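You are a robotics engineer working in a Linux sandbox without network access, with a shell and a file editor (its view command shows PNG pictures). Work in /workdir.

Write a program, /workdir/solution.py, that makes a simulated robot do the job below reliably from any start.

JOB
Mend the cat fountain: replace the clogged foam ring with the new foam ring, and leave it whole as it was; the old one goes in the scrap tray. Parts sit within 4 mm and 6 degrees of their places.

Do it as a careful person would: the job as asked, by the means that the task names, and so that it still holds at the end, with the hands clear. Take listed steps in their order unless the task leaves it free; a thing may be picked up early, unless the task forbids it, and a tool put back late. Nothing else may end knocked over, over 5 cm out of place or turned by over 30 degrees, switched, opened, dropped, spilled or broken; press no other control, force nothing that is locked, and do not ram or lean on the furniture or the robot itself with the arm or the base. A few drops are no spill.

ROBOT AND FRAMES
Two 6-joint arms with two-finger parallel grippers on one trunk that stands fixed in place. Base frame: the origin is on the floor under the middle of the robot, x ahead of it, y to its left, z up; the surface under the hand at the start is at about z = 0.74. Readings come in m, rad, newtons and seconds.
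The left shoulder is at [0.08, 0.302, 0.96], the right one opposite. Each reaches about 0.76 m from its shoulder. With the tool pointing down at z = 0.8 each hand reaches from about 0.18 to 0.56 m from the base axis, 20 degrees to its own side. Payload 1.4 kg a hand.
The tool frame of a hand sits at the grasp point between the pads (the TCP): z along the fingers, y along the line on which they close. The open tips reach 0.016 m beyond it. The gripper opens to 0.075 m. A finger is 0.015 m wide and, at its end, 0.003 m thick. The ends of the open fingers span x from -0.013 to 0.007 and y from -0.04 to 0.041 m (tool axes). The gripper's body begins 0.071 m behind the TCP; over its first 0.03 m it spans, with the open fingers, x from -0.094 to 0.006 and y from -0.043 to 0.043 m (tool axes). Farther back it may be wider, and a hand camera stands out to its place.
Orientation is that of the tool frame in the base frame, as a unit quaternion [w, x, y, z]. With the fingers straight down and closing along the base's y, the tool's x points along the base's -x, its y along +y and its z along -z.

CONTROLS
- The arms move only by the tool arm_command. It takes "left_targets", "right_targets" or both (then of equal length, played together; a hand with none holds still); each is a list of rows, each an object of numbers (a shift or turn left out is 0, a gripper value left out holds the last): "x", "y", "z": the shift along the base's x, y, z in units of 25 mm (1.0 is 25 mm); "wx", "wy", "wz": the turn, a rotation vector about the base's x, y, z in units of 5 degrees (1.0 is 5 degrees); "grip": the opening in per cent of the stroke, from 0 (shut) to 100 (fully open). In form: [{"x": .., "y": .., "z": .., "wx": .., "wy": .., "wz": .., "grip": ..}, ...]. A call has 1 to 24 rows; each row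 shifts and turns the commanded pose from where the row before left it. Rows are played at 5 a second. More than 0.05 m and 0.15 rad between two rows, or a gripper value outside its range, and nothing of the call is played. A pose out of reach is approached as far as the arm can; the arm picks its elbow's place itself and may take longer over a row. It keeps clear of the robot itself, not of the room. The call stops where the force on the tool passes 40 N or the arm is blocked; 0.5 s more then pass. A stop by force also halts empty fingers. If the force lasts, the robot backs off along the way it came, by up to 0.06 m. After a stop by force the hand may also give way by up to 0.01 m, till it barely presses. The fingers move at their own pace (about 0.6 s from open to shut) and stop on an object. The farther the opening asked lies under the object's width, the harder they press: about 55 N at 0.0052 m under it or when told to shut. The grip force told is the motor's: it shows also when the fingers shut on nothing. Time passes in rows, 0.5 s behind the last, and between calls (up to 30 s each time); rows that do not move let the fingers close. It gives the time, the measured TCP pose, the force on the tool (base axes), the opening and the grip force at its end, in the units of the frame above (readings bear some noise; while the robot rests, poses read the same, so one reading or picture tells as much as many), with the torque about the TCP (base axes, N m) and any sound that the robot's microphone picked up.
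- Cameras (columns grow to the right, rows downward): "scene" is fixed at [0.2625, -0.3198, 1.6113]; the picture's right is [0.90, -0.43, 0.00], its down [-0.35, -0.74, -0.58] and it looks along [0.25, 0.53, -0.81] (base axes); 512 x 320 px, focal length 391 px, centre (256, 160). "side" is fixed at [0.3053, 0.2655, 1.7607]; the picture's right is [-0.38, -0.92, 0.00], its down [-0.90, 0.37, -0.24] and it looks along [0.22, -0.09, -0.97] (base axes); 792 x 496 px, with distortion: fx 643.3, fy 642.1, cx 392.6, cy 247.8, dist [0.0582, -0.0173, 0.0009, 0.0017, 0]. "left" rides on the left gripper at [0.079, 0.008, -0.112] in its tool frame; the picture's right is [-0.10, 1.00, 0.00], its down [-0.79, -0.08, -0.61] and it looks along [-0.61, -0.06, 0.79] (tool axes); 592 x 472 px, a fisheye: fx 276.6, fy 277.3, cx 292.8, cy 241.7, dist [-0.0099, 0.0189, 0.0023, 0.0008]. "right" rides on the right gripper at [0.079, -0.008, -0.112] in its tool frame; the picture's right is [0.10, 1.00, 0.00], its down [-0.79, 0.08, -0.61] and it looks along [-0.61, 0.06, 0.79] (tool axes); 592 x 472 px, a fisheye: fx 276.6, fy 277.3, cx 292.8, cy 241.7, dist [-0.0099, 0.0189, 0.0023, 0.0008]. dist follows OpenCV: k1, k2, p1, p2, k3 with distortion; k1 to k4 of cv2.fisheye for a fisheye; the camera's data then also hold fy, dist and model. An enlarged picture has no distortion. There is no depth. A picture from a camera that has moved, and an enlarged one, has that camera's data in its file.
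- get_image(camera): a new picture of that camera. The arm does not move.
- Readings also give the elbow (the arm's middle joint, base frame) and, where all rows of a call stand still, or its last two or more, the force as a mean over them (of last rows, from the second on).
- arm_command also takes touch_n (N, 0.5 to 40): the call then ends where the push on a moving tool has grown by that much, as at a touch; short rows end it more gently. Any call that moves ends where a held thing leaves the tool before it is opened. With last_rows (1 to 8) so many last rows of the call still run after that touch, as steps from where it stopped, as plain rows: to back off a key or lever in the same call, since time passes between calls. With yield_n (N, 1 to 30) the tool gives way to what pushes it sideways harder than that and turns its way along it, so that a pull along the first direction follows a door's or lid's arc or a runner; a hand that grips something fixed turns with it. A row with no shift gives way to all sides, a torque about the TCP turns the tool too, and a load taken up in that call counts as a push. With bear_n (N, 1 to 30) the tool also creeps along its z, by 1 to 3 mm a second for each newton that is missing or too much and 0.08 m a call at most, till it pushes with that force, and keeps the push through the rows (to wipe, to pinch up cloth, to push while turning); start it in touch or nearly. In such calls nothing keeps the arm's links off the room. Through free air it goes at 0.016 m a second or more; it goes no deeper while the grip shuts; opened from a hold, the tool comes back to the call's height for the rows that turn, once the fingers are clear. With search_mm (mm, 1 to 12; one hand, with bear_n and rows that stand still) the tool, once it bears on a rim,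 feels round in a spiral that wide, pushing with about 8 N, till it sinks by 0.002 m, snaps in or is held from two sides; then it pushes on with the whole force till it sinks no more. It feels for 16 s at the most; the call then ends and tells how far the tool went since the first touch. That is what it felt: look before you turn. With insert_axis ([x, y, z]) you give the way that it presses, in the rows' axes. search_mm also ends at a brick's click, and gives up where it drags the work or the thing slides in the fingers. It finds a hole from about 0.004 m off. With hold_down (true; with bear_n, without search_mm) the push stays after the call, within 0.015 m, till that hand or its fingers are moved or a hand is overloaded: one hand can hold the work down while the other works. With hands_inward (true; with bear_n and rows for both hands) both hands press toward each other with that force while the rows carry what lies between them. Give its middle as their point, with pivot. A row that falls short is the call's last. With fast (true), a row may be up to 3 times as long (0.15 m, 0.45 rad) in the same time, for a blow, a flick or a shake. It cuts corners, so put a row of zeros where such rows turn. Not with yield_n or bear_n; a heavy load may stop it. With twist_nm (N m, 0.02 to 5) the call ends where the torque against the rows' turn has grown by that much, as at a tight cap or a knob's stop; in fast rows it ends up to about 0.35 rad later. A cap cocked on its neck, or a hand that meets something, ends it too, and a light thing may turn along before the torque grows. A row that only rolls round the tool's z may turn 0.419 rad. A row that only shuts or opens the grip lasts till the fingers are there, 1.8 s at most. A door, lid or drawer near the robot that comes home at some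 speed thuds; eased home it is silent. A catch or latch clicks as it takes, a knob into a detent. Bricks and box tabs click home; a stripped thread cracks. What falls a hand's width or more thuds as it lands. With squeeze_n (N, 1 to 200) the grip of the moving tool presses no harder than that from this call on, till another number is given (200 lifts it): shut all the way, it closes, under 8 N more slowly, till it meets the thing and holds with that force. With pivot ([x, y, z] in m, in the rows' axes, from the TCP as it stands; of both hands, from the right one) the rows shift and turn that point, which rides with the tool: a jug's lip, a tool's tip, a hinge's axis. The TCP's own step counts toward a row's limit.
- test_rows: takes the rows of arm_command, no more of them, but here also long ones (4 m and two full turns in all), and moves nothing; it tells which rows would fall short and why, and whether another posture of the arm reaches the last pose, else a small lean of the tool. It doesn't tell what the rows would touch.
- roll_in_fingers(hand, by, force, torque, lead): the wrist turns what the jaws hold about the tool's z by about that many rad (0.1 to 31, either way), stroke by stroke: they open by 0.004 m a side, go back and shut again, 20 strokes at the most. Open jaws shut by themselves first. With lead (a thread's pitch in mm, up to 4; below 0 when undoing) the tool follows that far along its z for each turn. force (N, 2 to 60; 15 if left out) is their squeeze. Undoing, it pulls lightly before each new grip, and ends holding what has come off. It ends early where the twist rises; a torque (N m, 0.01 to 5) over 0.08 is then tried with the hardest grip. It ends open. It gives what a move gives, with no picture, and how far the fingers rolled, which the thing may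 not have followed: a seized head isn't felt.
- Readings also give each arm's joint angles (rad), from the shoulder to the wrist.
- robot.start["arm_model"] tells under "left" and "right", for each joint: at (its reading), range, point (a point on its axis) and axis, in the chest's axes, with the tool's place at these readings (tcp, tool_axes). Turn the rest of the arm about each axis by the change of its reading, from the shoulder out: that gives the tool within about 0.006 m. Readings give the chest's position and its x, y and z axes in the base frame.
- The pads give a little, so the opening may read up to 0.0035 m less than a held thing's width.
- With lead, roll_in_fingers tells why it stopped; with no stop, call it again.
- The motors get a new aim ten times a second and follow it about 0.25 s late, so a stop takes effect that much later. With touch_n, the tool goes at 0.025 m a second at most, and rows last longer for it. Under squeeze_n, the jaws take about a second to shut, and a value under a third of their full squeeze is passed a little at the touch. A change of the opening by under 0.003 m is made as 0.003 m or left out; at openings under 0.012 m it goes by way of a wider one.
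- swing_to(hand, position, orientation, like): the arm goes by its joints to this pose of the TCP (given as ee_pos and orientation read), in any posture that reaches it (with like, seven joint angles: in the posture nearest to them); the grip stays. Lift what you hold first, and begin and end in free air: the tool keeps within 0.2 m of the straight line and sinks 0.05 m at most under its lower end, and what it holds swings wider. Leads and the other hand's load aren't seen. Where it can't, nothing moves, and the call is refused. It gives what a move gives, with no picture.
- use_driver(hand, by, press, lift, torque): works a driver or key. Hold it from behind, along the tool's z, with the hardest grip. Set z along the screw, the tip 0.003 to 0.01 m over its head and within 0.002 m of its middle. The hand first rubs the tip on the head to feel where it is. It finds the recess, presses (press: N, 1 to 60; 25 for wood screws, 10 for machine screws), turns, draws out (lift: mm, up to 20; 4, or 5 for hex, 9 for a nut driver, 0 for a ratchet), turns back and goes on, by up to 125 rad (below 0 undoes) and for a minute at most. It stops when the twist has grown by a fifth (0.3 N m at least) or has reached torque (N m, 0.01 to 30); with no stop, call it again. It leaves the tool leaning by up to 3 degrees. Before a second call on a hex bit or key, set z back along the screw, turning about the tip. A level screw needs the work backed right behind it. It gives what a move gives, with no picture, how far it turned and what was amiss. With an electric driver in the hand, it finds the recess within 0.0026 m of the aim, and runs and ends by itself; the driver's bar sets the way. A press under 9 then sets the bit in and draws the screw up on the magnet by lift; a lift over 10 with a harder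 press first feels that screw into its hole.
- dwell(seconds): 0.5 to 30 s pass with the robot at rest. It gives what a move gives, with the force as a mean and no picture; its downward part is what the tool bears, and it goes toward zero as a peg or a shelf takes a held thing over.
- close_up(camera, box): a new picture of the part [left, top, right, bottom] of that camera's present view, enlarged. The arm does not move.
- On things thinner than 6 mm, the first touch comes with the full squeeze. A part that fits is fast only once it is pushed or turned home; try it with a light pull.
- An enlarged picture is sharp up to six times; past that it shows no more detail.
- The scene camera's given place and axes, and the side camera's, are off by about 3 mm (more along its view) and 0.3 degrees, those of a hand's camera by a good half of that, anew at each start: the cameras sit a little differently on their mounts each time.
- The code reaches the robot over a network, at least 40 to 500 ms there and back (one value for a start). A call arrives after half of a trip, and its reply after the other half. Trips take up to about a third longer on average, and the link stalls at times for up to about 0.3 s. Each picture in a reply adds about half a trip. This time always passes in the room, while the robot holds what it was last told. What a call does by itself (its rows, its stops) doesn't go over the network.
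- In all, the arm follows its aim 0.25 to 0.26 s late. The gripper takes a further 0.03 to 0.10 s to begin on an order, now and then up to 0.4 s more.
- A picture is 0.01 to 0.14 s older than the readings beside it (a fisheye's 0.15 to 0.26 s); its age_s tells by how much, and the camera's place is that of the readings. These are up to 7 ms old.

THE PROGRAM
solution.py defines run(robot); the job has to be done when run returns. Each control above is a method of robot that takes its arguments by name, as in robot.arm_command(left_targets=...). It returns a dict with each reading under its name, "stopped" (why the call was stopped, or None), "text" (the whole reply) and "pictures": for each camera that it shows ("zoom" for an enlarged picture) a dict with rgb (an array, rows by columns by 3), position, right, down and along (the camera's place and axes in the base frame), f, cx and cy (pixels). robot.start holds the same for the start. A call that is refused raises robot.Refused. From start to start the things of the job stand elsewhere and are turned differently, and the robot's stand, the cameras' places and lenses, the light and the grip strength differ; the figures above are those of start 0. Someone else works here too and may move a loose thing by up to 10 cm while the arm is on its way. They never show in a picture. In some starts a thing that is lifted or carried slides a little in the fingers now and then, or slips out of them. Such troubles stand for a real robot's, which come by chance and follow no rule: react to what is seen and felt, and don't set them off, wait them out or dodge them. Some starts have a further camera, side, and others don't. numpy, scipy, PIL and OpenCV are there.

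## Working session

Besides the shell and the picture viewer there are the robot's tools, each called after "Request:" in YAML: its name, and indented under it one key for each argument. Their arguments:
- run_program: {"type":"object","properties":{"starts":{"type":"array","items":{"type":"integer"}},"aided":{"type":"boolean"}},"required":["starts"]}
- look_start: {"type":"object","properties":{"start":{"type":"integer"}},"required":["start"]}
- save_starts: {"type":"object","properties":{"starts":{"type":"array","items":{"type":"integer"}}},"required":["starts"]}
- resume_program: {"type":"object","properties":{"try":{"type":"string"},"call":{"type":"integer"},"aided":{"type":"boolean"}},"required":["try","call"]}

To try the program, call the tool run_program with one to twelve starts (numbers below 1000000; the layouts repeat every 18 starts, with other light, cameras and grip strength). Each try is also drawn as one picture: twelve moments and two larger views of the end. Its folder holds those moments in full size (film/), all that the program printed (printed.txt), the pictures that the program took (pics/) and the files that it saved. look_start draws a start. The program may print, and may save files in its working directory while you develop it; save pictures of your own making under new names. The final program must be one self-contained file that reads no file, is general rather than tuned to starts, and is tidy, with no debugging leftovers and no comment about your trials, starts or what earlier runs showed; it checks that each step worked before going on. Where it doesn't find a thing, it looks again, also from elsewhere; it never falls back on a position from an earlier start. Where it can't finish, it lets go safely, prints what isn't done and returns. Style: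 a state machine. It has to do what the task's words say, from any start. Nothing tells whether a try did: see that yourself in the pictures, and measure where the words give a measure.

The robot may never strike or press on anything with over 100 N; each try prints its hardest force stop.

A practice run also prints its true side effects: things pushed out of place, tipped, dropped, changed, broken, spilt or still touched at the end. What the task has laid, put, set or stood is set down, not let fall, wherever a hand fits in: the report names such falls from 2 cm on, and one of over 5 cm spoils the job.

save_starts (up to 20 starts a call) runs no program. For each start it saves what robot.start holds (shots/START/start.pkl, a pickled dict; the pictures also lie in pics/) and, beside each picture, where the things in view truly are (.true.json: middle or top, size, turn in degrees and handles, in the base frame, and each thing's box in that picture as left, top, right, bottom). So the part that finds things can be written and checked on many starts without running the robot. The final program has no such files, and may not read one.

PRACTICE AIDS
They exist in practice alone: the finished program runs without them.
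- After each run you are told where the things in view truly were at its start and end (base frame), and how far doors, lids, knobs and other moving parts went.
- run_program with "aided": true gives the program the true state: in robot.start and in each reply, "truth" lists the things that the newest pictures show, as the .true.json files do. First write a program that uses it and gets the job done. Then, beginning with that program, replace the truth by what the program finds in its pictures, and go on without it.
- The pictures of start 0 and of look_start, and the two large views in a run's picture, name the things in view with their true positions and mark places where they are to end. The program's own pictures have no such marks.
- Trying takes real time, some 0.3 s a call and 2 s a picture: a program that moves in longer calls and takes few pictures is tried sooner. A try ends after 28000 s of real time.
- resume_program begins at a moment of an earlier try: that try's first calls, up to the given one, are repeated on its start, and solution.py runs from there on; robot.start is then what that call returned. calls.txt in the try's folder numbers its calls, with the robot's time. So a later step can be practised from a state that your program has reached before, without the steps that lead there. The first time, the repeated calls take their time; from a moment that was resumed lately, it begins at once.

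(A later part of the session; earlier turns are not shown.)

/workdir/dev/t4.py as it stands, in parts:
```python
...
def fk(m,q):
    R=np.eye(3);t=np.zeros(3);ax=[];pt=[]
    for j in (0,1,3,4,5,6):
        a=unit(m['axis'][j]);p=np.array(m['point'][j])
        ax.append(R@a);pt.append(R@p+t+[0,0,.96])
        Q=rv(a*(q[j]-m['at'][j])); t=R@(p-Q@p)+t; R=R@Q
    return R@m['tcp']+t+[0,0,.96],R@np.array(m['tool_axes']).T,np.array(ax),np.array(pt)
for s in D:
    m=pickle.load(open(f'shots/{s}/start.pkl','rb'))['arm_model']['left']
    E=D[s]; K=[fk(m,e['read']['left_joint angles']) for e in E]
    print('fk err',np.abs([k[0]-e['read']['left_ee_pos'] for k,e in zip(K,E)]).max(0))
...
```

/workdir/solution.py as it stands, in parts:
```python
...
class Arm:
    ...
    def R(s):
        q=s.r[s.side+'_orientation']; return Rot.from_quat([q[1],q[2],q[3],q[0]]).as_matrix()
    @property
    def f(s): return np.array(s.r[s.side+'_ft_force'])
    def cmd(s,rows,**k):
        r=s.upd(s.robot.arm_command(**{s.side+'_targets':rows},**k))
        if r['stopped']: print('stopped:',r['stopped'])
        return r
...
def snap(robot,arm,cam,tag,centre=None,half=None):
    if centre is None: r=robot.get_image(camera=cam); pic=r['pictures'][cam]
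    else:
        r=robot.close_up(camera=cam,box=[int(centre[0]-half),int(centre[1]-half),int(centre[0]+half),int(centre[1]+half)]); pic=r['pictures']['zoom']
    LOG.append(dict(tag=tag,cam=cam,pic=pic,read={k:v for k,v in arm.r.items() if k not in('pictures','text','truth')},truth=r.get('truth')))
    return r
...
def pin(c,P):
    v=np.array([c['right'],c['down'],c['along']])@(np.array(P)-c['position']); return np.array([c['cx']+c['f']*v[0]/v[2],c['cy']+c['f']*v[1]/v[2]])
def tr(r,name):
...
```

```bash
cd /workdir; mkdir -p src; cat > src/a_geom.py <<'EOF'
"""Replace the cat fountain's clogged foam ring.

The daisy, the top and the filter are lifted off the riser tube and parked on the bench, the old
ring goes into the scrap tray, and the new ring, the filter, the top and the daisy go back on.
All parts are round, so each is located by fitting its circular edges in a hand camera's picture.
The same fits calibrate the arm, whose readings are off by some degrees at each joint.
"""
from dataclasses import dataclass

import cv2
import numpy as np
from scipy.spatial.transform import Rotation

UP = np.array([0.0, 0.0, 1.0])


# ---------------------------------------------------------------- geometry

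def unit(v):
    v = np.asarray(v, float)
    return v / np.maximum(np.linalg.norm(v, axis=-1, keepdims=True), 1e-12)


def norm(v):
    return float(np.linalg.norm(v))


def turn(rotvec):
    return cv2.Rodrigues(np.array(rotvec, float))[0]


def rotvec(matrix):
    return Rotation.from_matrix(matrix).as_rotvec()


def angle_between(a, b):
    return float(np.arctan2(norm(np.cross(a, b)), np.dot(a, b)))


def align(a, b):
    """The smallest rotation that takes direction a to direction b."""
    return turn(unit(np.cross(a, b)) * angle_between(a, b))


def wrap(angle, period=2 * np.pi):
    return (angle + period / 2) % period - period / 2


def frame(rotation=np.eye(3), position=(0, 0, 0)):
    pose = np.eye(4)
    pose[:3, :3], pose[:3, 3] = rotation, position
    return pose


def inverse(pose):
    return frame(pose[:3, :3].T, -pose[:3, :3].T @ pose[:3, 3])


def carry(pose, points):
    return np.asarray(points) @ pose[:3, :3].T + pose[:3, 3]


def shifted(pose, shift):
    return frame(position=shift) @ pose


def about(point, rotation):
    """A rotation about a point."""
    return frame(rotation, point - rotation @ point)


def attitude(heading, lean):
    """Tool axes with the fingers down, leant forward by lean, and the camera facing heading."""
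    return turn(heading * UP) @ turn([0, -lean, 0]) @ np.diag([-1.0, 1.0, -1.0])


def heading_of(pose):
    return float(np.arctan2(-pose[0, 1], pose[1, 1]))


def bearing(v):
    return float(np.arctan2(v[1], v[0]))


def circle(radius, height, count):
    a = np.arange(count) * 2 * np.pi / count
    return np.c_[radius * np.cos(a), radius * np.sin(a), np.full(count, height)]


EOF
cat > src/c_view.py <<'EOF'
# ---------------------------------------------------------------- pictures and edge fitting

class View:
    """A picture, its lens and the camera's pose in the base frame."""

    def __init__(self, picture, correction=np.eye(4)):
        self.lens = {k: v for k, v in picture.items() if k != 'rgb'}
        self.rgb = np.ascontiguousarray(picture['rgb'])
        u, _, vt = np.linalg.svd(np.array([picture[k] for k in ('right', 'down', 'along')], float).T)
        self.pose = correction @ frame(u @ vt, picture['position'])
        self.height, self.width = self.rgb.shape[:2]
        self.lab = cv2.GaussianBlur(cv2.cvtColor(self.rgb.astype(np.float32) / 255, cv2.COLOR_RGB2Lab), (0, 0), 1.0)
        self.gx = cv2.Sobel(self.lab, cv2.CV_32F, 1, 0, scale=1 / 8)
        self.gy = cv2.Sobel(self.lab, cv2.CV_32F, 0, 1, scale=1 / 8)
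        self.screens = []
        self.edge_maps = None

    @property
    def eye(self):
        return self.pose[:3, 3]

    def project(self, points):
        return project(self.lens, self.pose, points)

    def inside(self, pixels, margin=4):
        return np.all((pixels > margin) & (pixels < np.array([self.width, self.height]) - 1 - margin), axis=-1)

    def sees(self, points):
        """Which points lie in the picture, with no known thing in front of them."""
        seen = self.inside(self.project(points))
        for screen in self.screens:
            seen &= ~screen(points, self.eye)
        return seen

    def edge_strength(self, pixels, normals, offsets):
        """The colour step along each normal, at each offset from each pixel."""
        tangents = np.c_[normals[:, 1], -normals[:, 0]]
        across = along = 0
        for k in (-2, 0, 2):
            at = pixels[:, None] + offsets[None, :, None] * normals[:, None] + k * tangents[:, None]
            gx, gy = sample(self.gx, at), sample(self.gy, at)
            across = across + gx * normals[:, 0, None, None] + gy * normals[:, 1, None, None]
            along = along + gx * tangents[:, 0, None, None] + gy * tangents[:, 1, None, None]
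        return np.maximum(np.linalg.norm(across, axis=2) - np.linalg.norm(along, axis=2), 0) / 3

    def nearest_edges(self, pixels, normals, width):
        """For each pixel the offset to the likeliest edge within width, and its clarity (0 to 1)."""
        offsets = np.arange(-width - 1, width + 1.01, 0.5)
        s = self.edge_strength(pixels, normals, offsets)
        middle = s[:, 1:-1]
        clarity = ((middle > s[:, :-2]) & (middle >= s[:, 2:])) * middle / (middle + 1.0)
        j = (clarity * np.exp(-0.5 * (offsets[1:-1] / (0.7 * width)) ** 2)).argmax(1)
        i = np.arange(len(j))
        bend = np.minimum(s[i, j] - 2 * s[i, j + 1] + s[i, j + 2], -1e-6)
        return offsets[j + 1] + np.clip(0.25 * (s[i, j] - s[i, j + 2]) / bend, -0.25, 0.25), clarity[i, j]

    def oriented_edges(self):
        """Half-size maps of edge clarity, one for each of twelve directions."""
        if self.edge_maps is None:
            self.edge_maps = []
            for a in np.arange(12) * np.pi / 12:
                c, s = np.float32(np.cos(a)), np.float32(np.sin(a))
                g = np.linalg.norm(self.gx * c + self.gy * s, axis=2)
                g = np.maximum(g - 1.5 * np.linalg.norm(self.gy * c - self.gx * s, axis=2), 0)
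                self.edge_maps.append(cv2.dilate(g / (g + 1), np.ones((3, 3)))[::2, ::2])
        return self.edge_maps


def project(lens, pose, points):
    """Pixel indices (column, row) of base-frame points."""
    p = (np.atleast_2d(points) - pose[:3, 3]) @ pose[:3, :3]
    if lens.get('model') == 'fisheye':
        r = np.hypot(p[:, 0], p[:, 1])
        theta = np.arctan2(r, p[:, 2])
        gain = theta * np.polyval(np.r_[np.asarray(lens['dist'])[::-1], 1], theta ** 2) / np.maximum(r, 1e-12)
        x, y = p[:, 0] * gain, p[:, 1] * gain
    else:
        depth = np.maximum(p[:, 2], 1e-4)
        x, y = p[:, 0] / depth, p[:, 1] / depth
        if 'dist' in lens:
            k1, k2, p1, p2, k3 = lens['dist']
            r2 = np.minimum(x * x + y * y, 1.5)
            gain = 1 + r2 * (k1 + r2 * (k2 + r2 * k3))
            x, y = x * gain + 2 * p1 * x * y + p2 * (r2 + 2 * x * x), y * gain + p1 * (r2 + 2 * y * y) + 2 * p2 * x * y
    return np.c_[lens['cx'] - 0.5 + lens['f'] * x, lens['cy'] - 0.5 + lens.get('fy', lens['f']) * y]


def sample(image, pixels):
    pixels = np.clip(pixels, -9, 9999).astype(np.float32)
    return cv2.remap(image, pixels[..., 0], pixels[..., 1], cv2.INTER_LINEAR, borderMode=cv2.BORDER_CONSTANT)


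def behind_solids(solids, points, eye, skin=3e-4):
    """Which points are hidden from the eye by hollow cylinders that stand on the z axis."""
    ray = eye - points
    rise = np.where(abs(ray[:, 2]) < 1e-9, 1e-9, ray[:, 2])
    nearest = -(points[:, :2] * ray[:, :2]).sum(1) / ((ray[:, :2] ** 2).sum(1) + 1e-12)
    hidden = np.zeros(len(points), bool)
    for inner, outer, foot, top in solids:
        a, b = (foot + skin - points[:, 2]) / rise, (top - skin - points[:, 2]) / rise
        first, last = np.maximum(np.minimum(a, b), 0), np.minimum(np.maximum(a, b), 1)
        r0, r1, least = (np.linalg.norm(points[:, :2] + t[:, None] * ray[:, :2], axis=1)
                         for t in (first, last, np.clip(nearest, first, last)))
        hidden |= (last > first) & (least < outer - skin) & (np.maximum(r0, r1) > inner + skin)
    return hidden


def shape_screen(shape, pose, skin=-0.001):
    """A test for what a shape hides."""
    back = inverse(pose)
    return lambda points, eye: behind_solids(shape.solids, carry(back, points), carry(back, eye), skin)


def gripper_screen(tool, opening):
    """A test for what the fingers and the gripper's body hide."""
    half, back = opening / 2, inverse(tool)
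    hulls = [np.array([[1, 0, 0, 0.008], [0, 0, 1, 0.018], [-1, 0, 0.72, 0.019], [0, -side, 0, 0.001 - half],
                       [0, side, 0.33, half + 0.0105], [0, 0, -1, 0.08]]) for side in (1, -1)]
    hulls.append(np.array([[1, 0, 0, 0.01], [-1, 0, 0, 0.1], [0, 1, 0, 0.06], [0, -1, 0, 0.06],
                           [0, 0, 1, -0.052], [0, 0, -1, 0.25]]))

    def hides(points, eye):
        points = carry(back, points)
        ray = carry(back, eye) - points
        hidden = np.zeros(len(points), bool)
        for hull in hulls:
            slope = ray @ hull[:, :3].T
            t = (hull[:, 3] - points @ hull[:, :3].T) / np.where(abs(slope) < 1e-12, 1e-12, slope)
            hidden |= np.where(slope < 0, t, 0).max(1).clip(0) < np.where(slope >= 0, t, 1).min(1).clip(None, 1)
        return hidden
    return hides


def outline(view, shape, pose, spacing=5):
    """The shape's visible edge points: their places, their pixels and their normals in the picture."""
    eye = carry(inverse(pose), view.eye)
    step = spacing * norm(eye) / view.lens['f']
    points, tangents = [], []
    for radius, height in shape.circles:
        points.append(circle(radius, height, int(np.clip(2 * np.pi * radius / step, 20, 400))))
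        tangents.append(np.cross(UP, points[-1]) / radius)
    for radius, foot, top in shape.walls:
        if norm(eye[:2]) > 1.1 * radius:
            count = max(2, int((top - foot) / step))
            z = foot + (top - foot) * (np.arange(count) + 0.5) / count
            for a in bearing(eye) + np.array([1, -1]) * np.arccos(radius / norm(eye[:2])):
                points.append(np.c_[0 * z + radius * np.cos(a), 0 * z + radius * np.sin(a), z])
                tangents.append(np.tile(UP, (count, 1)))
    points, tangents = np.vstack(points), np.vstack(tangents) @ pose[:3, :3].T
    seen = ~behind_solids(shape.solids, points, eye)
    points = carry(pose, points)
    seen &= view.sees(points)
    return (points[seen],) + pixel_normals(view, points[seen], tangents[seen])


def pixel_normals(view, points, tangents):
    pixels = view.project(points)
    along = unit(view.project(points + 1e-4 * tangents) - pixels)
    return pixels, np.c_[-along[:, 1], along[:, 0]]


def robust_step(view, points, pixels, normals, motions, width, prior, pull):
    """The mix of the motions that best lays the points on edges; also the match's score and weight."""
    offset, clarity = view.nearest_edges(pixels, normals, width)
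    slope = np.stack([((view.project(points + 1e-5 * m) - pixels) * normals).sum(1) / 1e-5 for m in motions], 1)
    step = np.zeros(len(motions))
    for scale in (width / 2, width / 3, width / 4, width / 4):
        weight = 0.5 * (clarity / (1 + ((offset - slope @ step) / scale) ** 2)) ** 2
        information = slope.T @ (weight[:, None] * slope)
        step = np.linalg.solve(information + prior, slope.T @ (weight * offset) + prior @ pull)
    return step, float(np.mean(clarity * np.exp(-0.5 * (offset - slope @ step) ** 2))), information


@dataclass
class Fit:
    pose: np.ndarray
    score: float = 0.0
    points: int = 0
    information: np.ndarray = None


def refine(view, shape, pose, expected, slack, widths=(6, 4, 3, 2, 2)):
    """Slide and tilt a pose onto the picture's edges; slack is how far (m, m, m, rad) it may be from expected."""
    prior = np.diag(np.r_[slack, slack[3]] ** -2.0)
    for width in widths:
        points, pixels, normals = outline(view, shape, pose)
        if len(points) < 15:
            return Fit(pose)
        centre = pose[:3, 3]
        motions = [*np.eye(3), *(np.cross(axis, points - centre) for axis in np.eye(3)[:2])]
        pull = np.r_[expected[:3, 3] - centre, np.cross(pose[:3, 2], expected[:3, 2])[:2]]
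        step, score, information = robust_step(view, points, pixels, normals, motions, width, prior, pull)
        pose = shifted(about(centre, turn([step[3], step[4], 0])) @ pose, step[:3])
    return Fit(pose, score, len(points), information)


def candidates(view, shape, pose, reach, scales):
    """Poses near the given one, by sliding the shape's outline over the picture by up to reach (m)."""
    ray = carry(pose, shape.middle) - view.eye
    span = int(np.clip(reach * view.lens['f'] / norm(ray) / 2, 2, 90))
    maps = [np.pad(m, span + 1) for m in view.oriented_edges()]
    found = []
    for scale in scales:
        trial = shifted(pose, (scale - 1) * ray)
        _, pixels, normals = outline(view, shape, trial)
        if len(pixels) < 15:
            continue
        votes = np.zeros((2 * span + 1, 2 * span + 1), np.float32)
        directions = np.round(np.arctan2(normals[:, 1], normals[:, 0]) / np.pi * 12).astype(int) % 12
        for (x, y), direction in zip(np.round(pixels / 2).astype(int) + 1, directions):
            votes += maps[direction][y:y + 2 * span + 1, x:x + 2 * span + 1]
        centre = view.eye + scale * ray
        slope = (view.project(centre + 1e-5 * np.cross(np.eye(3), scale * ray)) - view.project(centre)).T / 1e-5
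        peaks = sorted(zip(*np.nonzero(votes == cv2.dilate(votes, np.ones((5, 5))))), key=lambda p: -votes[p])
        for y, x in peaks[:2]:
            swing = turn(np.linalg.pinv(slope, 1e-3) @ (2 * np.array([x - span, y - span])))
            found.append((votes[y, x] / len(pixels), about(view.eye, swing) @ trial))
    return [pose for _, pose in sorted(found, key=lambda f: -f[0])[:5]]


def locate(view, shape, expected, reach, slack):
    """The best fit of a shape within reach of where it is expected."""
    spread = min(2.5 * slack[2] / norm(expected[:3, 3] - view.eye), 0.09)
    scales = 1 + np.arange(-int(spread / 0.022), int(spread / 0.022) + 1) * 0.022
    starts = [expected] + candidates(view, shape, expected, reach, scales)
    return max((refine(view, shape, start, expected, slack) for start in starts), key=lambda fit: fit.score)


def finger_offset(view, tool):
    """How far, in tool axes, the hand camera sits from its given place, from the open fingers' outline."""
    edges = [np.linspace(a, b, 5, endpoint=False) * [1, side, 1]
             for line in FINGER_OUTLINE for a, b in zip(line[:-1], line[1:]) for side in (1, -1)]
    points = carry(tool, np.vstack(edges))
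    tangents = np.vstack([np.tile(unit(e[1] - e[0]), (len(e), 1)) for e in edges]) @ tool[:3, :3].T
    best = (0.0, np.zeros(3))
    for start in np.vstack([np.zeros(3), 0.003 * np.eye(3), -0.003 * np.eye(3)]):
        shift = start
        for width in (8, 5, 3, 2, 2):
            pixels, normals = pixel_normals(view, points + shift, tangents)
            step, score, _ = robust_step(view, points + shift, pixels, normals, np.eye(3), width,
                                         np.eye(3) / 0.003 ** 2, -shift)
            shift = shift + step
        best = max(best, (score, -shift @ tool[:3, :3]), key=lambda b: b[0])
    return best


EOF
cat > src/b_parts.py <<'EOF'
# ---------------------------------------------------------------- the things of the job

@dataclass(frozen=True)
class Shape:
    """A round thing; all heights count from its foot."""
    circles: tuple  # sharp edges: (radius, height)
    walls: tuple  # cylinders that show an outline: (radius, foot, top)
    solids: tuple  # what blocks the view: (inner radius, outer radius, foot, top)

    @property
    def radius(self):
        return max(s[1] for s in self.solids)

    @property
    def height(self):
        return max(s[3] for s in self.solids)

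    @property
    def middle(self):
        return self.height / 2 * UP


def stack(*layers):
    """One shape out of (shape, height of its foot) pairs."""
    return Shape(tuple((r, z + h) for s, h in layers for r, z in s.circles),
                 tuple((r, a + h, b + h) for s, h in layers for r, a, b in s.walls),
                 tuple((i, o, a + h, b + h) for s, h in layers for i, o, a, b in s.solids))


BOWL = Shape(circles=((0.078, 0.003),), walls=(), solids=((0, 0.078, 0.003, 0.062),))
TOP = Shape(circles=((0.086, 0), (0.086, 0.009), (0.082, 0.009), (0.082, 0.003), (0.016, 0.003), (0.016, 0.02)),
            walls=((0.016, 0.003, 0.02),),
            solids=((0, 0.086, 0, 0.003), (0.082, 0.086, 0, 0.009), (0, 0.016, 0, 0.02)))
DAISY = Shape(circles=((0.011, 0), (0.011, 0.029)), walls=((0.011, 0, 0.02),),
              solids=((0, 0.011, 0, 0.02), (0, 0.0285, 0.02, 0.029)))
RING = Shape(circles=((0.029, 0), (0.029, 0.028), (0.021, 0.028)), walls=((0.029, 0, 0.028),),
             solids=((0.021, 0.029, 0, 0.028),))

FINGER_OUTLINE = (
    np.array([[6, 41.5, 9], [6, 43.1, 0], [6, 44.8, -10], [6, 46.4, -15], [6, 48.6, -20], [6, 52.7, -30],
              [6, 56.8, -40]]) / 1000,
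    np.array([[-8, 37.5, 12], [-13.9, 37.5, 4], [-17.3, 37.5, 0], [-24.1, 37.5, -10], [-29.1, 37.5, -20],
              [-35.6, 37.5, -30]]) / 1000)


EOF
cat > src/d_arm.py <<'EOF'
# ---------------------------------------------------------------- the arms

JOINTS = [0, 1, 3, 4, 5, 6]


class Link:
    """The robot and its latest readings."""

    def __init__(self, robot):
        self.robot = robot
        self.readings = dict(robot.start)

    def call(self, name, **arguments):
        reply = getattr(self.robot, name)(**arguments)
        self.readings.update(reply)
        return reply


class Arm:
    """One arm. Poses are true ones: the readings, corrected by the calibrated joint errors."""

    def __init__(self, link, side):
        self.link, self.side = link, side
        start = link.robot.start
        model = start['arm_model'][side]
        chest = frame(np.array(start['chest axes'], float).T, start['chest position'])
        self.axes = unit(np.array(model['axis'])[JOINTS]) @ chest[:3, :3].T
        self.points = carry(chest, np.array(model['point'])[JOINTS])
        self.rest = np.array(model['at'])[JOINTS]
        self.limits = np.array(model['range'])[JOINTS].T
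        self.tool_at_rest = chest @ frame(Rotation.from_matrix(np.array(model['tool_axes']).T).as_matrix(), model['tcp'])
        self.shoulder = self.points[0]
        self.errors = np.zeros(9)  # six joint offsets, and the sag of the three joints that bear weight
        self.lens = {k: v for k, v in start['pictures'][side].items() if k != 'rgb'}
        first = View(start['pictures'][side])
        self.mount = inverse(self.read_pose) @ first.pose
        self.mount_error = np.zeros(3)

    def reading(self, name):
        return self.link.readings[f'{self.side}_{name}']

    @property
    def joints(self):
        return np.array(self.reading('joint angles'))[JOINTS]

    @property
    def opening(self):
        return self.reading('opening')

    @property
    def read_pose(self):
        w, x, y, z = self.reading('orientation')
        return frame(Rotation.from_quat([x, y, z, w]).as_matrix(), self.reading('ee_pos'))

    @property
    def pose(self):
        return self.correction(self.joints) @ self.read_pose

    def chain(self, joints):
        """The tool's pose and each joint's axis and place."""
        pose, axes, points = np.eye(4), [], []
        for axis, point, angle in zip(self.axes, self.points, joints - self.rest):
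            axes.append(pose[:3, :3] @ axis)
            points.append(carry(pose, point))
            pose = pose @ about(point, turn(axis * angle))
        return pose @ self.tool_at_rest, np.array(axes), np.array(points)

    def correction(self, joints, errors=None):
        """The motion from the tool's read pose to its true one."""
        errors = self.errors if errors is None else errors
        tool, axes, points = self.chain(joints)
        hand = carry(tool, [-0.044, 0, -0.13])
        masses = np.array([(points[1] + points[2]) / 2, (points[2] + points[3]) / 2, hand])
        angles = errors[:6].copy()
        for k in range(3):
            load = np.cross(masses[k:] - points[k + 1], -UP).sum(0) @ axes[k + 1]
            angles[k + 1] += errors[6 + k] * load
        return self.chain(joints + angles)[0] @ inverse(tool)

    def solve(self, pose, seed=None):
        """Joint angles for a read pose, and whether they reach it."""
        joints = self.joints if seed is None else seed
        for _ in range(40):
            tool, axes, points = self.chain(joints)
            miss = np.r_[pose[:3, 3] - tool[:3, 3], 0.3 * rotvec(pose[:3, :3] @ tool[:3, :3].T)]
            if norm(miss) < 1e-4:
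                return joints, True
            slope = np.c_[np.cross(axes, tool[:3, 3] - points), 0.3 * axes].T
            step = np.linalg.solve(slope.T @ slope + 1e-5 * np.eye(6), slope.T @ miss)
            joints = np.clip(joints + step / max(1, 2.5 * abs(step).max()), *self.limits)
        return joints, False

    def to_read(self, pose):
        """What the readings show when the tool truly is at this pose."""
        joints = self.joints
        for _ in range(2):
            joints, _ = self.solve(inverse(self.correction(joints)) @ pose, joints)
        return inverse(self.correction(joints)) @ pose

    def play(self, rows, **options):
        """Play rows of (shift, rotation vector), as long as nothing stops them; gives the reason of a stop."""
        rows = [dict(zip(('x', 'y', 'z', 'wx', 'wy', 'wz'), map(float, np.r_[shift / 0.025, np.degrees(spin) / 5])))
                for shift, spin in rows]
        for first in range(0, len(rows), 24):
            stopped = self.link.call('arm_command', **{f'{self.side}_targets': rows[first:first + 24]}, **options)['stopped']
            if stopped:
                return stopped
        return None

    def move(self, *waypoints, step=0.03, **options):
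        """Go through the waypoints in straight lines."""
        rows, last = [], self.read_pose
        for pose in map(self.to_read, waypoints):
            shift, spin = pose[:3, 3] - last[:3, 3], rotvec(pose[:3, :3] @ last[:3, :3].T)
            count = int(np.ceil(max(norm(shift) / step, norm(spin) / 0.1, 1)))
            rows += [(shift / count, spin / count)] * count
            last = pose
        return self.play(rows, **options)

    def miss(self, pose):
        """How far the tool is from a pose, a degree counting as a millimetre."""
        now = self.pose
        return max(norm(pose[:3, 3] - now[:3, 3]), np.degrees(norm(rotvec(pose[:3, :3] @ now[:3, :3].T))) / 1000)

    def settle(self, pose, tolerance=0.001, tries=6, **options):
        """Go to a pose and work off what the soft joints leave."""
        for _ in range(tries):
            if self.miss(pose) < tolerance or self.move(pose, **options):
                break
        return self.miss(pose)

    def grip(self, opening, **options):
        row = {'grip': float(np.clip(100 * opening / 0.075, 0, 100))}
        self.link.call('arm_command', **{f'{self.side}_targets': [row]}, **options)

    def view_of(self, picture):
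        tool = self.pose
        view = View(picture, shifted(self.correction(self.joints), tool[:3, :3] @ self.mount_error))
        view.screens.append(gripper_screen(tool, self.opening))
        return view

    def wide_view(self):
        return self.view_of(self.link.call('get_image', camera=self.side)['pictures'][self.side])

    def close_view(self, points, margin):
        """An enlarged picture of these points and margin (m) around them."""
        camera = self.pose @ self.mount
        pixels = project(self.lens, camera, points)
        pad = margin * self.lens['f'] / norm(points.mean(0) - camera[:3, 3])
        middle, half = (pixels.min(0) + pixels.max(0)) / 2, np.clip(np.ptp(pixels, axis=0).max() / 2 + pad, 55, 170)
        size = 2 * np.array([self.lens['cx'], self.lens['cy']]) - 16
        low = np.clip(middle - half, 0, size - 2 * half)
        box = [int(v) for v in (*low, *(low + 2 * half))]
        return self.view_of(self.link.call('close_up', camera=self.side, box=box)['pictures']['zoom'])


class Calibration:
    """A Kalman filter over both arms' joint errors, the bench's height and the places of the things."""

    def __init__(self, arms, names, bench):
        self.arms = arms
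        self.slots = {name: slice(19 + 2 * i, 21 + 2 * i) for i, name in enumerate(names)}
        arm_spread = np.r_[np.radians([0.7, 1.0, 1.0, 3.0, 2.0, 4.0]), 0.015, 0.02, 0.05]
        self.state = np.r_[np.zeros(18), bench, np.zeros(2 * len(names))]
        self.covariance = np.diag(np.r_[arm_spread, arm_spread, 0.003, np.ones(2 * len(names))] ** 2)

    @property
    def bench(self):
        return float(self.state[18])

    def place(self, name):
        return np.r_[self.state[self.slots[name]], self.bench]

    def set_place(self, name, place, spread):
        slot = self.slots[name]
        self.state[slot] = place[:2]
        self.covariance[slot, :] = self.covariance[:, slot] = 0
        self.covariance[slot, slot] = spread ** 2 * np.eye(2)

    def update(self, arm, name, fit, foot=0.0):
        """Learn from a fit of a thing that stands upright with its foot that high over the bench."""
        own = slice(9 * self.arms.index(arm), 9 * self.arms.index(arm) + 9)
        joints = arm.joints
        as_read = inverse(arm.correction(joints)) @ fit.pose

        def mismatch(state):
            pose = arm.correction(joints, state[own]) @ as_read
            return np.r_[pose[:3, 3] - np.r_[state[self.slots[name]], state[18] + foot], -pose[1, 2], pose[0, 2]]

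        noise = 4 * np.linalg.inv(fit.information + np.diag([1e3] * 3 + [30] * 2))
        noise += np.diag([0.001, 0.001, 0.001, 0.005, 0.005]) ** 2
        used = np.r_[own, 18, self.slots[name]]
        state = self.state
        for _ in range(2):
            miss = mismatch(state)
            slope = np.zeros((5, len(state)))
            for i in used:
                slope[:, i] = (mismatch(state + 1e-6 * (np.arange(len(state)) == i)) - miss) / 1e-6
            spread = slope @ self.covariance @ slope.T + noise
            gain = self.covariance @ slope.T @ np.linalg.inv(spread)
            surprise = miss + slope @ (self.state - state)
            state = self.state - gain @ surprise
        distance = float(np.sqrt(surprise @ np.linalg.solve(spread, surprise)))
        if distance < 6:
            self.state, self.covariance = state, self.covariance - gain @ spread @ gain.T
            for i, each in enumerate(self.arms):
                each.errors = state[9 * i:9 * i + 9]
        return distance, arm.correction(joints) @ as_read


EOF
cat > dev/xlib.py <<'EOF'
import pickle
np.set_printoptions(precision=4,suppress=True,linewidth=160)
LOG=[]
def tr(robot,r,name):
    for t in r.get('truth') or []:
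        if t['name']==name: return t
def overlay(view,fits,k=1):
    im=cv2.resize(view.rgb[:,:,::-1],None,fx=k,fy=k,interpolation=cv2.INTER_CUBIC).copy()
    for shape,pose in fits:
        for u in outline(view,shape,pose)[1]: cv2.circle(im,tuple(np.round(((u+.5)*k-.5)*8).astype(int)),6,(0,0,255),-1,cv2.LINE_AA,3)
    return im
class X:
    def __init__(s,robot):
        s.link=Link(robot); s.L=Arm(s.link,'left'); s.R=Arm(s.link,'right'); s.cal=Calibration([s.L,s.R],['f','n','p'],.74)
        for a in (s.L,s.R):
            sc,a.mount_error=finger_offset(View(robot.start['pictures'][a.side]),a.read_pose); print('fingers',round(sc,2),a.mount_error)
    def keep(s,tag,view,arm=None):
        arm=arm or s.L
        LOG.append(dict(tag=tag,rgb=view.rgb,lens=view.lens,cam=view.pose,tool=arm.pose,opening=arm.opening,truth=s.link.readings.get('truth')))
        pickle.dump(LOG,open('log.pkl','wb'))
    def look(s,name,shape,reach=.01,slack=(.01,.01,.005,.02),wide=False,arm=None,tag=''):
        arm=arm or s.L
        exp=frame(position=s.cal.place(name))
        v=arm.wide_view() if wide else arm.close_view(carry(exp,np.vstack([circle(shape.radius,0,12),circle(shape.radius,shape.height,12)])),reach)
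        s.keep(tag or name,v,arm)
        fit=locate(v,shape,exp,reach,np.array(slack))
        d,pose=s.cal.update(arm,name,fit)
        print('look',name,round(fit.score,2),fit.points,'d %.1f'%d,pose[:3,3],np.degrees(pose[:2,2]).round(1),np.degrees(arm.errors[:6]).round(1))
        return pose
    def snap(s,tag,centre,r,arm=None):
        arm=arm or s.L
        v=arm.close_view(np.array([centre]),r); s.keep(tag,v,arm); return v
    def show(s,tag,arm=None):
        a=arm or s.L; r=s.link.readings
        print(tag,r['clock'],a.pose[:3,3],a.reading('ft_force'),a.opening,a.reading('gripper_force'),r['stopped'],[l for l in r['text'].split('\n') if 'sound' in l or 'hear' in l])
    def truth(s,*names):
        r=s.link.call('get_image',camera='side')
        print('   truth',[(t['name'],t['centre'],t['yaw'],t['tilt']) for t in r['truth'] if any(n in t['name'] for n in names)])
        return r
EOF
cat > dev/e2.py <<'EOF'
def run(robot):
    x=X(robot); L=x.L; cal=x.cal
    F=np.array(tr(robot,robot.start,'cat fountain bowl')['centre'])
    cal.set_place('f',F,.005)
    WHOLE=stack((BOWL,0),(TOP,.062),(DAISY,.082))
    x.R.move(frame(attitude(0,0),[.28,-.35,1.0]))
    h=bearing(F-L.shoulder); R=attitude(h,np.radians(20)); fw=np.array([np.cos(h),np.sin(h),0])
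    x.look('f',WHOLE,.04,(.03,.03,.012,.08),wide=True)
    for back,up in ((.08,.2),(0,.16),(0,.14)):
        L.settle(frame(R,cal.place('f')-back*fw+up*UP),.002); P=x.look('f',WHOLE)
    F=P[:3,3]
    print(L.settle(frame(R,F+.112*UP)))
    x.look('f',WHOLE); x.show('at')
    L.grip(0,squeeze_n=25); x.show('shut')
    x.snap('daisy held',L.pose[:3,3],.05)
    x.truth('daisy','bowl','top')
    for i in range(5):
        L.play([(.004*UP,0*UP)]); x.show('up')
    x.truth('daisy','bowl','top')
    L.move(shifted(L.pose,.03*UP)); x.show('up')
    x.snap('daisy held',L.pose[:3,3]-.02*UP,.05)
    x.truth('daisy','bowl','top')
    park=np.array([.36,.40,cal.bench])
    R2=attitude(bearing(park-L.shoulder),np.radians(20))
    L.move(frame(R2,park+.16*UP)); L.settle(frame(R2,park+.045*UP))
    for i in range(5):
        L.play([(-.004*UP,0*UP)]); x.show('down')
    L.grip(.075); x.show('open'); x.snap('daisy parked',L.pose[:3,3]-.01*UP,.05)
    L.move(shifted(L.pose,.03*UP)); x.snap('daisy parked',park+.02*UP,.05)
    x.truth('daisy','bowl','top')
    L.move(frame(R2,park+.16*UP),frame(R,F+.15*UP))
    TWO=stack((BOWL,0),(TOP,.062))
    x.look('f',TWO); x.snap('hub',F+.08*UP,.035)
    L.settle(frame(R,F+.115*UP)); P=x.look('f',TWO); F=P[:3,3]; x.snap('hub',F+.08*UP,.035)
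    print(L.settle(frame(R,F+.084*UP))); x.show('at hub')
    L.grip(0,squeeze_n=50); x.show('shut'); x.snap('top held',F+.07*UP,.11)
    for i in range(4):
        L.play([(.004*UP,0*UP)]); x.show('up')
    L.move(shifted(L.pose,.045*UP)); x.show('up')
    x.keep('top held',L.wide_view()); x.snap('top held',L.pose[:3,3]-.04*UP,.13)
    x.truth('daisy','bowl','top','filter')
    park=np.array([.44,.50,cal.bench])
    R2=attitude(bearing(park-L.shoulder),np.radians(20))
    L.move(frame(R2,park+.17*UP)); L.settle(frame(R2,park+.035*UP))
    for i in range(5):
        L.play([(-.004*UP,0*UP)]); x.show('down')
    L.grip(.075); L.move(shifted(L.pose,.05*UP)); x.snap('top parked',park,.1)
    L.move(frame(R2,park+.16*UP),frame(R,F+.16*UP))
    for dh,lean,back,up in ((0,20,0,.16),(0,20,.05,.15),(.4,30,.03,.14),(-.4,15,.0,.14),(0,20,0,.125)):
        L.settle(frame(attitude(h+dh,np.radians(lean)),F-back*fw+up*UP),.002); x.snap('filter',F+.04*UP,.1)
    x.snap('filter hub',F+.07*UP,.04)
    r=x.truth('daisy','bowl','top','filter'); print(r['truth'])
EOF
cat src/[a-d]_*.py dev/xlib.py dev/e2.py > solution.py
```

```text
(no output)
```

Request:
run_program:
  starts: [4]
  aided: true

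```text
start 4: the program crashed; ended at 26 s after 25 calls; force stops 0; side effects: cf spout is still touched; picture: runs/005_start4/film.png
truly, at the start (base frame, m): cat fountain bowl middle [0.544, 0.243, 0.789], turned -103.0 degrees; new foam ring middle [0.44, -0.009, 0.754], turned 20.0 degrees; fountain top middle [0.544, 0.243, 0.812], turned -103.0 degrees; daisy spout middle [0.544, 0.243, 0.839], turned -103.0 degrees; scrap top [0.625, 0.033, 0.744], turned 92.0 degrees; scrap tray middle [0.625, 0.033, 0.752], turned 92.0 degrees
truly, at the end (base frame, m): cat fountain bowl middle [0.544, 0.243, 0.789], turned -103.0 degrees; new foam ring middle [0.44, -0.009, 0.754], turned 20.0 degrees; fountain top middle [0.544, 0.243, 0.812], turned -103.0 degrees; daisy spout middle [0.544, 0.243, 0.839], turned -103.0 degrees; scrap top [0.625, 0.033, 0.744], turned 92.0 degrees; scrap tray middle [0.625, 0.033, 0.752], turned 92.0 degrees; leaflet middle [0.865, 0.122, 0.873], turned -83.0 degrees; label middle [0.579, -0.3, 0.815], turned -90.0 degrees; mailer left front ear middle [0.443, -0.537, 0.741], turned to -0.0 degrees (shut 90.0, open 0.0); mailer left inner wall middle [0.54, -0.446, 0.741], turned to 0.0 degrees (shut 90.0, open 0.0); mailer left wall top middle [0.54, -0.485, 0.741], turned to -0.0 degrees (shut 90.0, open 0.0); mailer left outer wall middle [0.54, -0.525, 0.741], turned to 0.0 degrees (shut 90.0, open 0.0); label feeder middle [0.616, -0.3, 0.777], turned -90.0 degrees; mailer front wall middle [0.442, -0.66, 0.741], turned to 0.0 degrees (shut 90.0, open 0.0)
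truly, parts that move: mailer left front ear turns from 90 (shut) to 0 (open) degrees: -0 at the start, -0 to -0 on the way, -0 at the end; mailer left inner wall turns from 90 (shut) to 0 (open) degrees: 0 at the start, 0 to 0 on the way, 0 at the end; mailer left wall top turns from 90 (shut) to 0 (open) degrees: -0 at the start, -0 to -0 on the way, -0 at the end; mailer left outer wall turns from 90 (shut) to 0 (open) degrees: 0 at the start, 0 to 0 on the way, 0 at the end; mailer front wall turns from 90 (shut) to 0 (open) degrees: 0 at the start, 0 to 0 on the way, 0 at the end
fingers 0.86 [0.0005 0.0011 0.    ]
fingers 0.88 [-0.0022  0.002  -0.002 ]
look f 0.59 168 d 0.8 [0.544  0.2418 0.7395] [0.2 0.1] [-0.2 -0.1 -0.1 -0.3  1.   2. ]
look f 0.61 705 d 1.8 [0.5482 0.244  0.7392] [0.1 0.1] [ 0.2 -0.3 -0.1 -0.6  1.2  3.3]
look f 0.66 470 d 0.6 [0.5474 0.2438 0.7389] [ 0.1 -0. ] [ 0.2 -0.3 -0.1 -0.6  1.2  3.2]
look f 0.68 445 d 0.5 [0.5475 0.2433 0.739 ] [ 0.1 -0. ] [ 0.2 -0.3 -0.  -0.6  1.1  3.2]
0.002629491121039394
look f 0.7 388 d 1.2 [0.5477 0.2424 0.7393] [-0.  0.] [ 0.1 -0.3 -0.  -0.7  1.1  3.1]
at 22.3 [0.5484 0.2437 0.8483] [3.8, -0.1, 0.1] 0.075 0.1 None []
shut 24.9 [0.5484 0.2431 0.8481] [1.3, -0.7, 0.0] 0.0557 22.2 None []
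Traceback (most recent call last):
  File "solution.py", line 645, in run
    x.truth('daisy','bowl','top')
    ~~~~~~~^^^^^^^^^^^^^^^^^^^^^^
  File "solution.py", line 628, in truth
    print('   truth',[(t['name'],t['centre'],t['yaw'],t['tilt']) for t in r['truth'] if any(n in t['name'] for n in names)])
                                             ~^^^^^^^
KeyError: 'yaw'
```

```bash
cd /workdir; sed -i "s/t\['yaw'\],t\['tilt'\]) for t in r\['truth'\] if any/t['yaw'],t['tilt']) for t in r['truth'] if 'tilt' in t and any/" dev/xlib.py; cat src/[a-d]_*.py dev/xlib.py dev/e2.py > solution.py
```

```text
(no output)
```

Request:
run_program:
  starts: [4]
  aided: true

```text
start 4: the program ran to its end; ended at 104 s after 106 calls; force stops 1, the hardest at 44 N; side effects: cf filter on the floor; cf lid on the floor; cf spout on the floor; cf bowl broken; picture: runs/006_start4/film.png
truly, at the start (base frame, m): cat fountain bowl middle [0.544, 0.243, 0.789], turned -103.0 degrees; new foam ring middle [0.44, -0.009, 0.754], turned 20.0 degrees; fountain top middle [0.544, 0.243, 0.812], turned -103.0 degrees; daisy spout middle [0.544, 0.243, 0.839], turned -103.0 degrees; scrap top [0.625, 0.033, 0.744], turned 92.0 degrees; scrap tray middle [0.625, 0.033, 0.752], turned 92.0 degrees
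truly, at the end (base frame, m): cat fountain bowl middle [6.51, 2.681, -60.023], turned -99.0 degrees; new foam ring middle [0.44, -0.009, 0.754], turned 20.0 degrees; fountain top middle [0.188, 0.353, 0.012], turned 11.0 degrees; clogged foam ring middle [0.202, 0.365, 0.072], turned -2.0 degrees; scrap top [0.625, 0.033, 0.744], turned 92.0 degrees; scrap tray middle [0.625, 0.033, 0.752], turned 92.0 degrees; leaflet middle [0.865, 0.122, 0.873], turned -83.0 degrees; label middle [0.579, -0.3, 0.815], turned -90.0 degrees; mailer left front ear middle [0.443, -0.537, 0.741], turned to -0.0 degrees (shut 90.0, open 0.0); mailer left inner wall middle [0.54, -0.446, 0.741], turned to 0.0 degrees (shut 90.0, open 0.0); mailer left wall top middle [0.54, -0.485, 0.741], turned to -0.0 degrees (shut 90.0, open 0.0); mailer left outer wall middle [0.54, -0.525, 0.741], turned to 0.0 degrees (shut 90.0, open 0.0); label feeder middle [0.616, -0.3, 0.777], turned -90.0 degrees; mailer front wall middle [0.442, -0.66, 0.741], turned to 0.0 degrees (shut 90.0, open 0.0)
truly, parts that move: mailer left front ear turns from 90 (shut) to 0 (open) degrees: -0 at the start, -0 to -0 on the way, -0 at the end; mailer left inner wall turns from 90 (shut) to 0 (open) degrees: 0 at the start, 0 to 0 on the way, 0 at the end; mailer left wall top turns from 90 (shut) to 0 (open) degrees: -0 at the start, -0 to -0 on the way, -0 at the end; mailer left outer wall turns from 90 (shut) to 0 (open) degrees: 0 at the start, 0 to 0 on the way, 0 at the end; mailer front wall turns from 90 (shut) to 0 (open) degrees: 0 at the start, 0 to 0 on the way, 0 at the end
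 0.5006 0.7618] [-0.8, -0.1, 2.6] 0.0 44.1 None []
down 82.4 [0.4414 0.5007 0.7572] [0.2, -0.6, 2.3] 0.0 43.5 None []
   truth [('cat fountain bowl', [6.51, 2.681, -60.023], -99.0, 117), ('fountain top', [0.188, 0.352, 0.012], 12.0, 171), ('daisy spout', [-0.041, 0.429, 0.017], -19.0, 180)]
[{'name': 'cat fountain bowl', 'centre': [6.51, 2.681, -60.023], 'size': [0.17, 0.17, 0.099], 'yaw': -99.0, 'tilt': 117, 'foot_top_z': [-60.15, -59.895]}, {'name': 'new foam ring', 'centre': [0.44, -0.009, 0.754], 'size': [0.058, 0.058, 0.028], 'yaw': 20.0, 'tilt': 0, 'foot_top_z': [0.74, 0.768]}, {'name': 'fountain top', 'centre': [0.188, 0.352, 0.012], 'size': [0.172, 0.172, 0.02], 'yaw': 12.0, 'tilt': 171, 'foot_top_z': [-0.014, 0.038]}, {'name': 'daisy spout', 'centre': [-0.041, 0.429, 0.017], 'size': [0.057, 0.057, 0.033], 'yaw': -19.0, 'tilt': 180, 'foot_top_z': [0.0, 0.033]}, {'name': 'scrap', 'top': [0.625, 0.033, 0.744], 'size': [0.104, 0.124], 'yaw': 92.0}, {'name': 'scrap tray', 'centre': [0.625, 0.033, 0.752], 'size': [0.11, 0.13, 0.025], 'yaw': 92.0, 'tilt': 0, 'foot_top_z': [0.74, 0.765]}, {'name': 'leaflet', 'centre': [0.865, 0.122, 0.873], 'size': [0.42, 0.193, 0.265], 'yaw': -83.0, 'tilt': 0, 'foot_top_z': [0.74, 1.005]}, {'name': 'label', 'centre': [0.579, -0.3, 0.815], 'size': [0.11, 0.091, 0.0], 'yaw': -90.0, 'tilt': 0, 'foot_top_z': [0.814, 0.816]}, {'name': 'mailer left front ear', 'centre': [0.443, -0.537, 0.741], 'handles': [[0.447, -0.516, 0.741]], 'moves': 'turns', 'axis': [1.0, 0.0, 0.0], 'pivot': [0.441, -0.565, 0.741], 'now': -0.0, 'shut_open': [90.0, 0.0]}, {'name': 'mailer left inner wall', 'centre': [0.54, -0.446, 0.741], 'handles': [[0.54, -0.418, 0.741]], 'moves': 'turns', 'axis': [1.0, 0.0, 0.0], 'pivot': [0.54, -0.482, 0.741], 'now': 0.0, 'shut_open':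 [90.0, 0.0]}, {'name': 'mailer left wall top', 'centre': [0.54, -0.485, 0.741], 'moves': 'turns', 'axis': [1.0, 0.0, 0.0], 'pivot': [0.54, -0.489, 0.741], 'now': -0.0, 'shut_open': [90.0, 0.0]}, {'name': 'mailer left outer wall', 'centre': [0.54, -0.525, 0.741], 'moves': 'turns', 'axis': [1.0, 0.0, 0.0], 'pivot': [0.54, -0.562, 0.741], 'now': 0.0, 'shut_open': [90.0, 0.0]}, {'name': 'label feeder', 'centre': [0.616, -0.3, 0.777], 'size': [0.12, 0.118, 0.075], 'yaw': -90.0, 'tilt': 0, 'foot_top_z': [0.74, 0.815]}, {'name': 'mailer front wall', 'centre': [0.442, -0.66, 0.741], 'moves': 'turns', 'axis': [0.0, 1.0, 0.0], 'pivot': [0.479, -0.66, 0.741], 'now': 0.0, 'shut_open': [90.0, 0.0]}]
```

```bash
cd /workdir; cut -c1-220 runs/006_start4/printed.txt | sed -n 8,32p
```

```text
look f 0.7 389 d 1.1 [0.5475 0.2427 0.7389] [ 0.1 -0. ] [ 0.2 -0.3 -0.1 -0.6  1.1  3.2]
at 20.9 [0.5488 0.2439 0.8508] [-1.5, 0.7, 1.0] 0.075 0.0 None []
shut 23.5 [0.5479 0.2435 0.8481] [0.6, -0.7, 1.8] 0.0557 22.1 None []
   truth [('cat fountain bowl', [0.544, 0.243, 0.789], -103.0, 0), ('fountain top', [0.544, 0.243, 0.812], -103.0, 0), ('daisy spout', [0.544, 0.243, 0.839], -103.0, 0)]
up 25.1 [0.5479 0.2436 0.8483] [-0.5, -0.8, -0.3] 0.0557 22.4 None []
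up 26.0 [0.5479 0.2436 0.8485] [-2.6, 0.5, -2.8] 0.0557 22.0 None []
up 26.9 [0.5478 0.2432 0.8485] [-3.5, -0.6, -4.2] 0.0557 22.2 None []
up 27.8 [0.5464 0.2433 0.8488] [-4.7, 0.5, -5.5] 0.0557 22.4 None []
up 28.7 [0.5416 0.2445 0.849 ] [-6.2, -0.7, -7.6] 0.0557 22.8 None []
   truth [('cat fountain bowl', [0.537, 0.244, 0.789], -103.0, 0), ('fountain top', [0.537, 0.244, 0.812], -103.0, 0), ('daisy spout', [0.537, 0.244, 0.839], -103.0, 0)]
up 30.0 [0.5295 0.2456 0.8661] [-8.5, 1.8, -10.1] 0.0557 22.1 None []
   truth [('cat fountain bowl', [0.521, 0.246, 0.806], -103.0, 4), ('fountain top', [0.522, 0.246, 0.829], -103.0, 4), ('daisy spout', [0.524, 0.246, 0.856], -103.0, 4)]
down 37.1 [0.382  0.3989 0.8229] [-2.5, -3.6, 8.4] 0.0524 21.3 None []
down 38.0 [0.382  0.3988 0.8228] [-3.3, -1.3, 11.6] 0.0524 21.7 None []
down 38.9 [0.382  0.399  0.8224] [-5.7, -2.8, 15.2] 0.0524 21.6 None []
down 39.8 [0.3821 0.3989 0.8221] [-6.0, -2.9, 20.8] 0.0524 21.0 None []
down 40.7 [0.3821 0.3992 0.822 ] [-5.9, -2.3, 22.8] 0.0524 21.1 None []
open 41.8 [0.3868 0.3931 0.8229] [-7.0, -5.9, 20.7] 0.0745 0.1 None []
   truth [('cat fountain bowl', [0.36, 0.393, 0.789], -79.0, 6), ('fountain top', [0.359, 0.394, 0.812], -79.0, 6), ('daisy spout', [0.355, 0.393, 0.838], -79.0, 6)]
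look f 0.09 568 d 12.2 [0.5474 0.2353 0.7525] [-0.9  0.1] [ 0.2 -0.3 -0.1 -0.6  1.1  3.2]
look f 0.13 480 d 8.3 [0.5516 0.2361 0.7461] [-0.4 -0.1] [ 0.2 -0.3 -0.1 -0.6  1.1  3.2]
0.002407942180923331
at hub 60.1 [0.554  0.2361 0.8304] [2.4, 0.1, -0.7] 0.075 0.0 None []
shut 62.8 [0.5533 0.2361 0.8284] [1.4, 0.4, -0.2] 0.0 43.8 None []
up 64.1 [0.5515 0.2358 0.8285] [1.2, 0.5, -1.6] 0.0 44.0 None []
```

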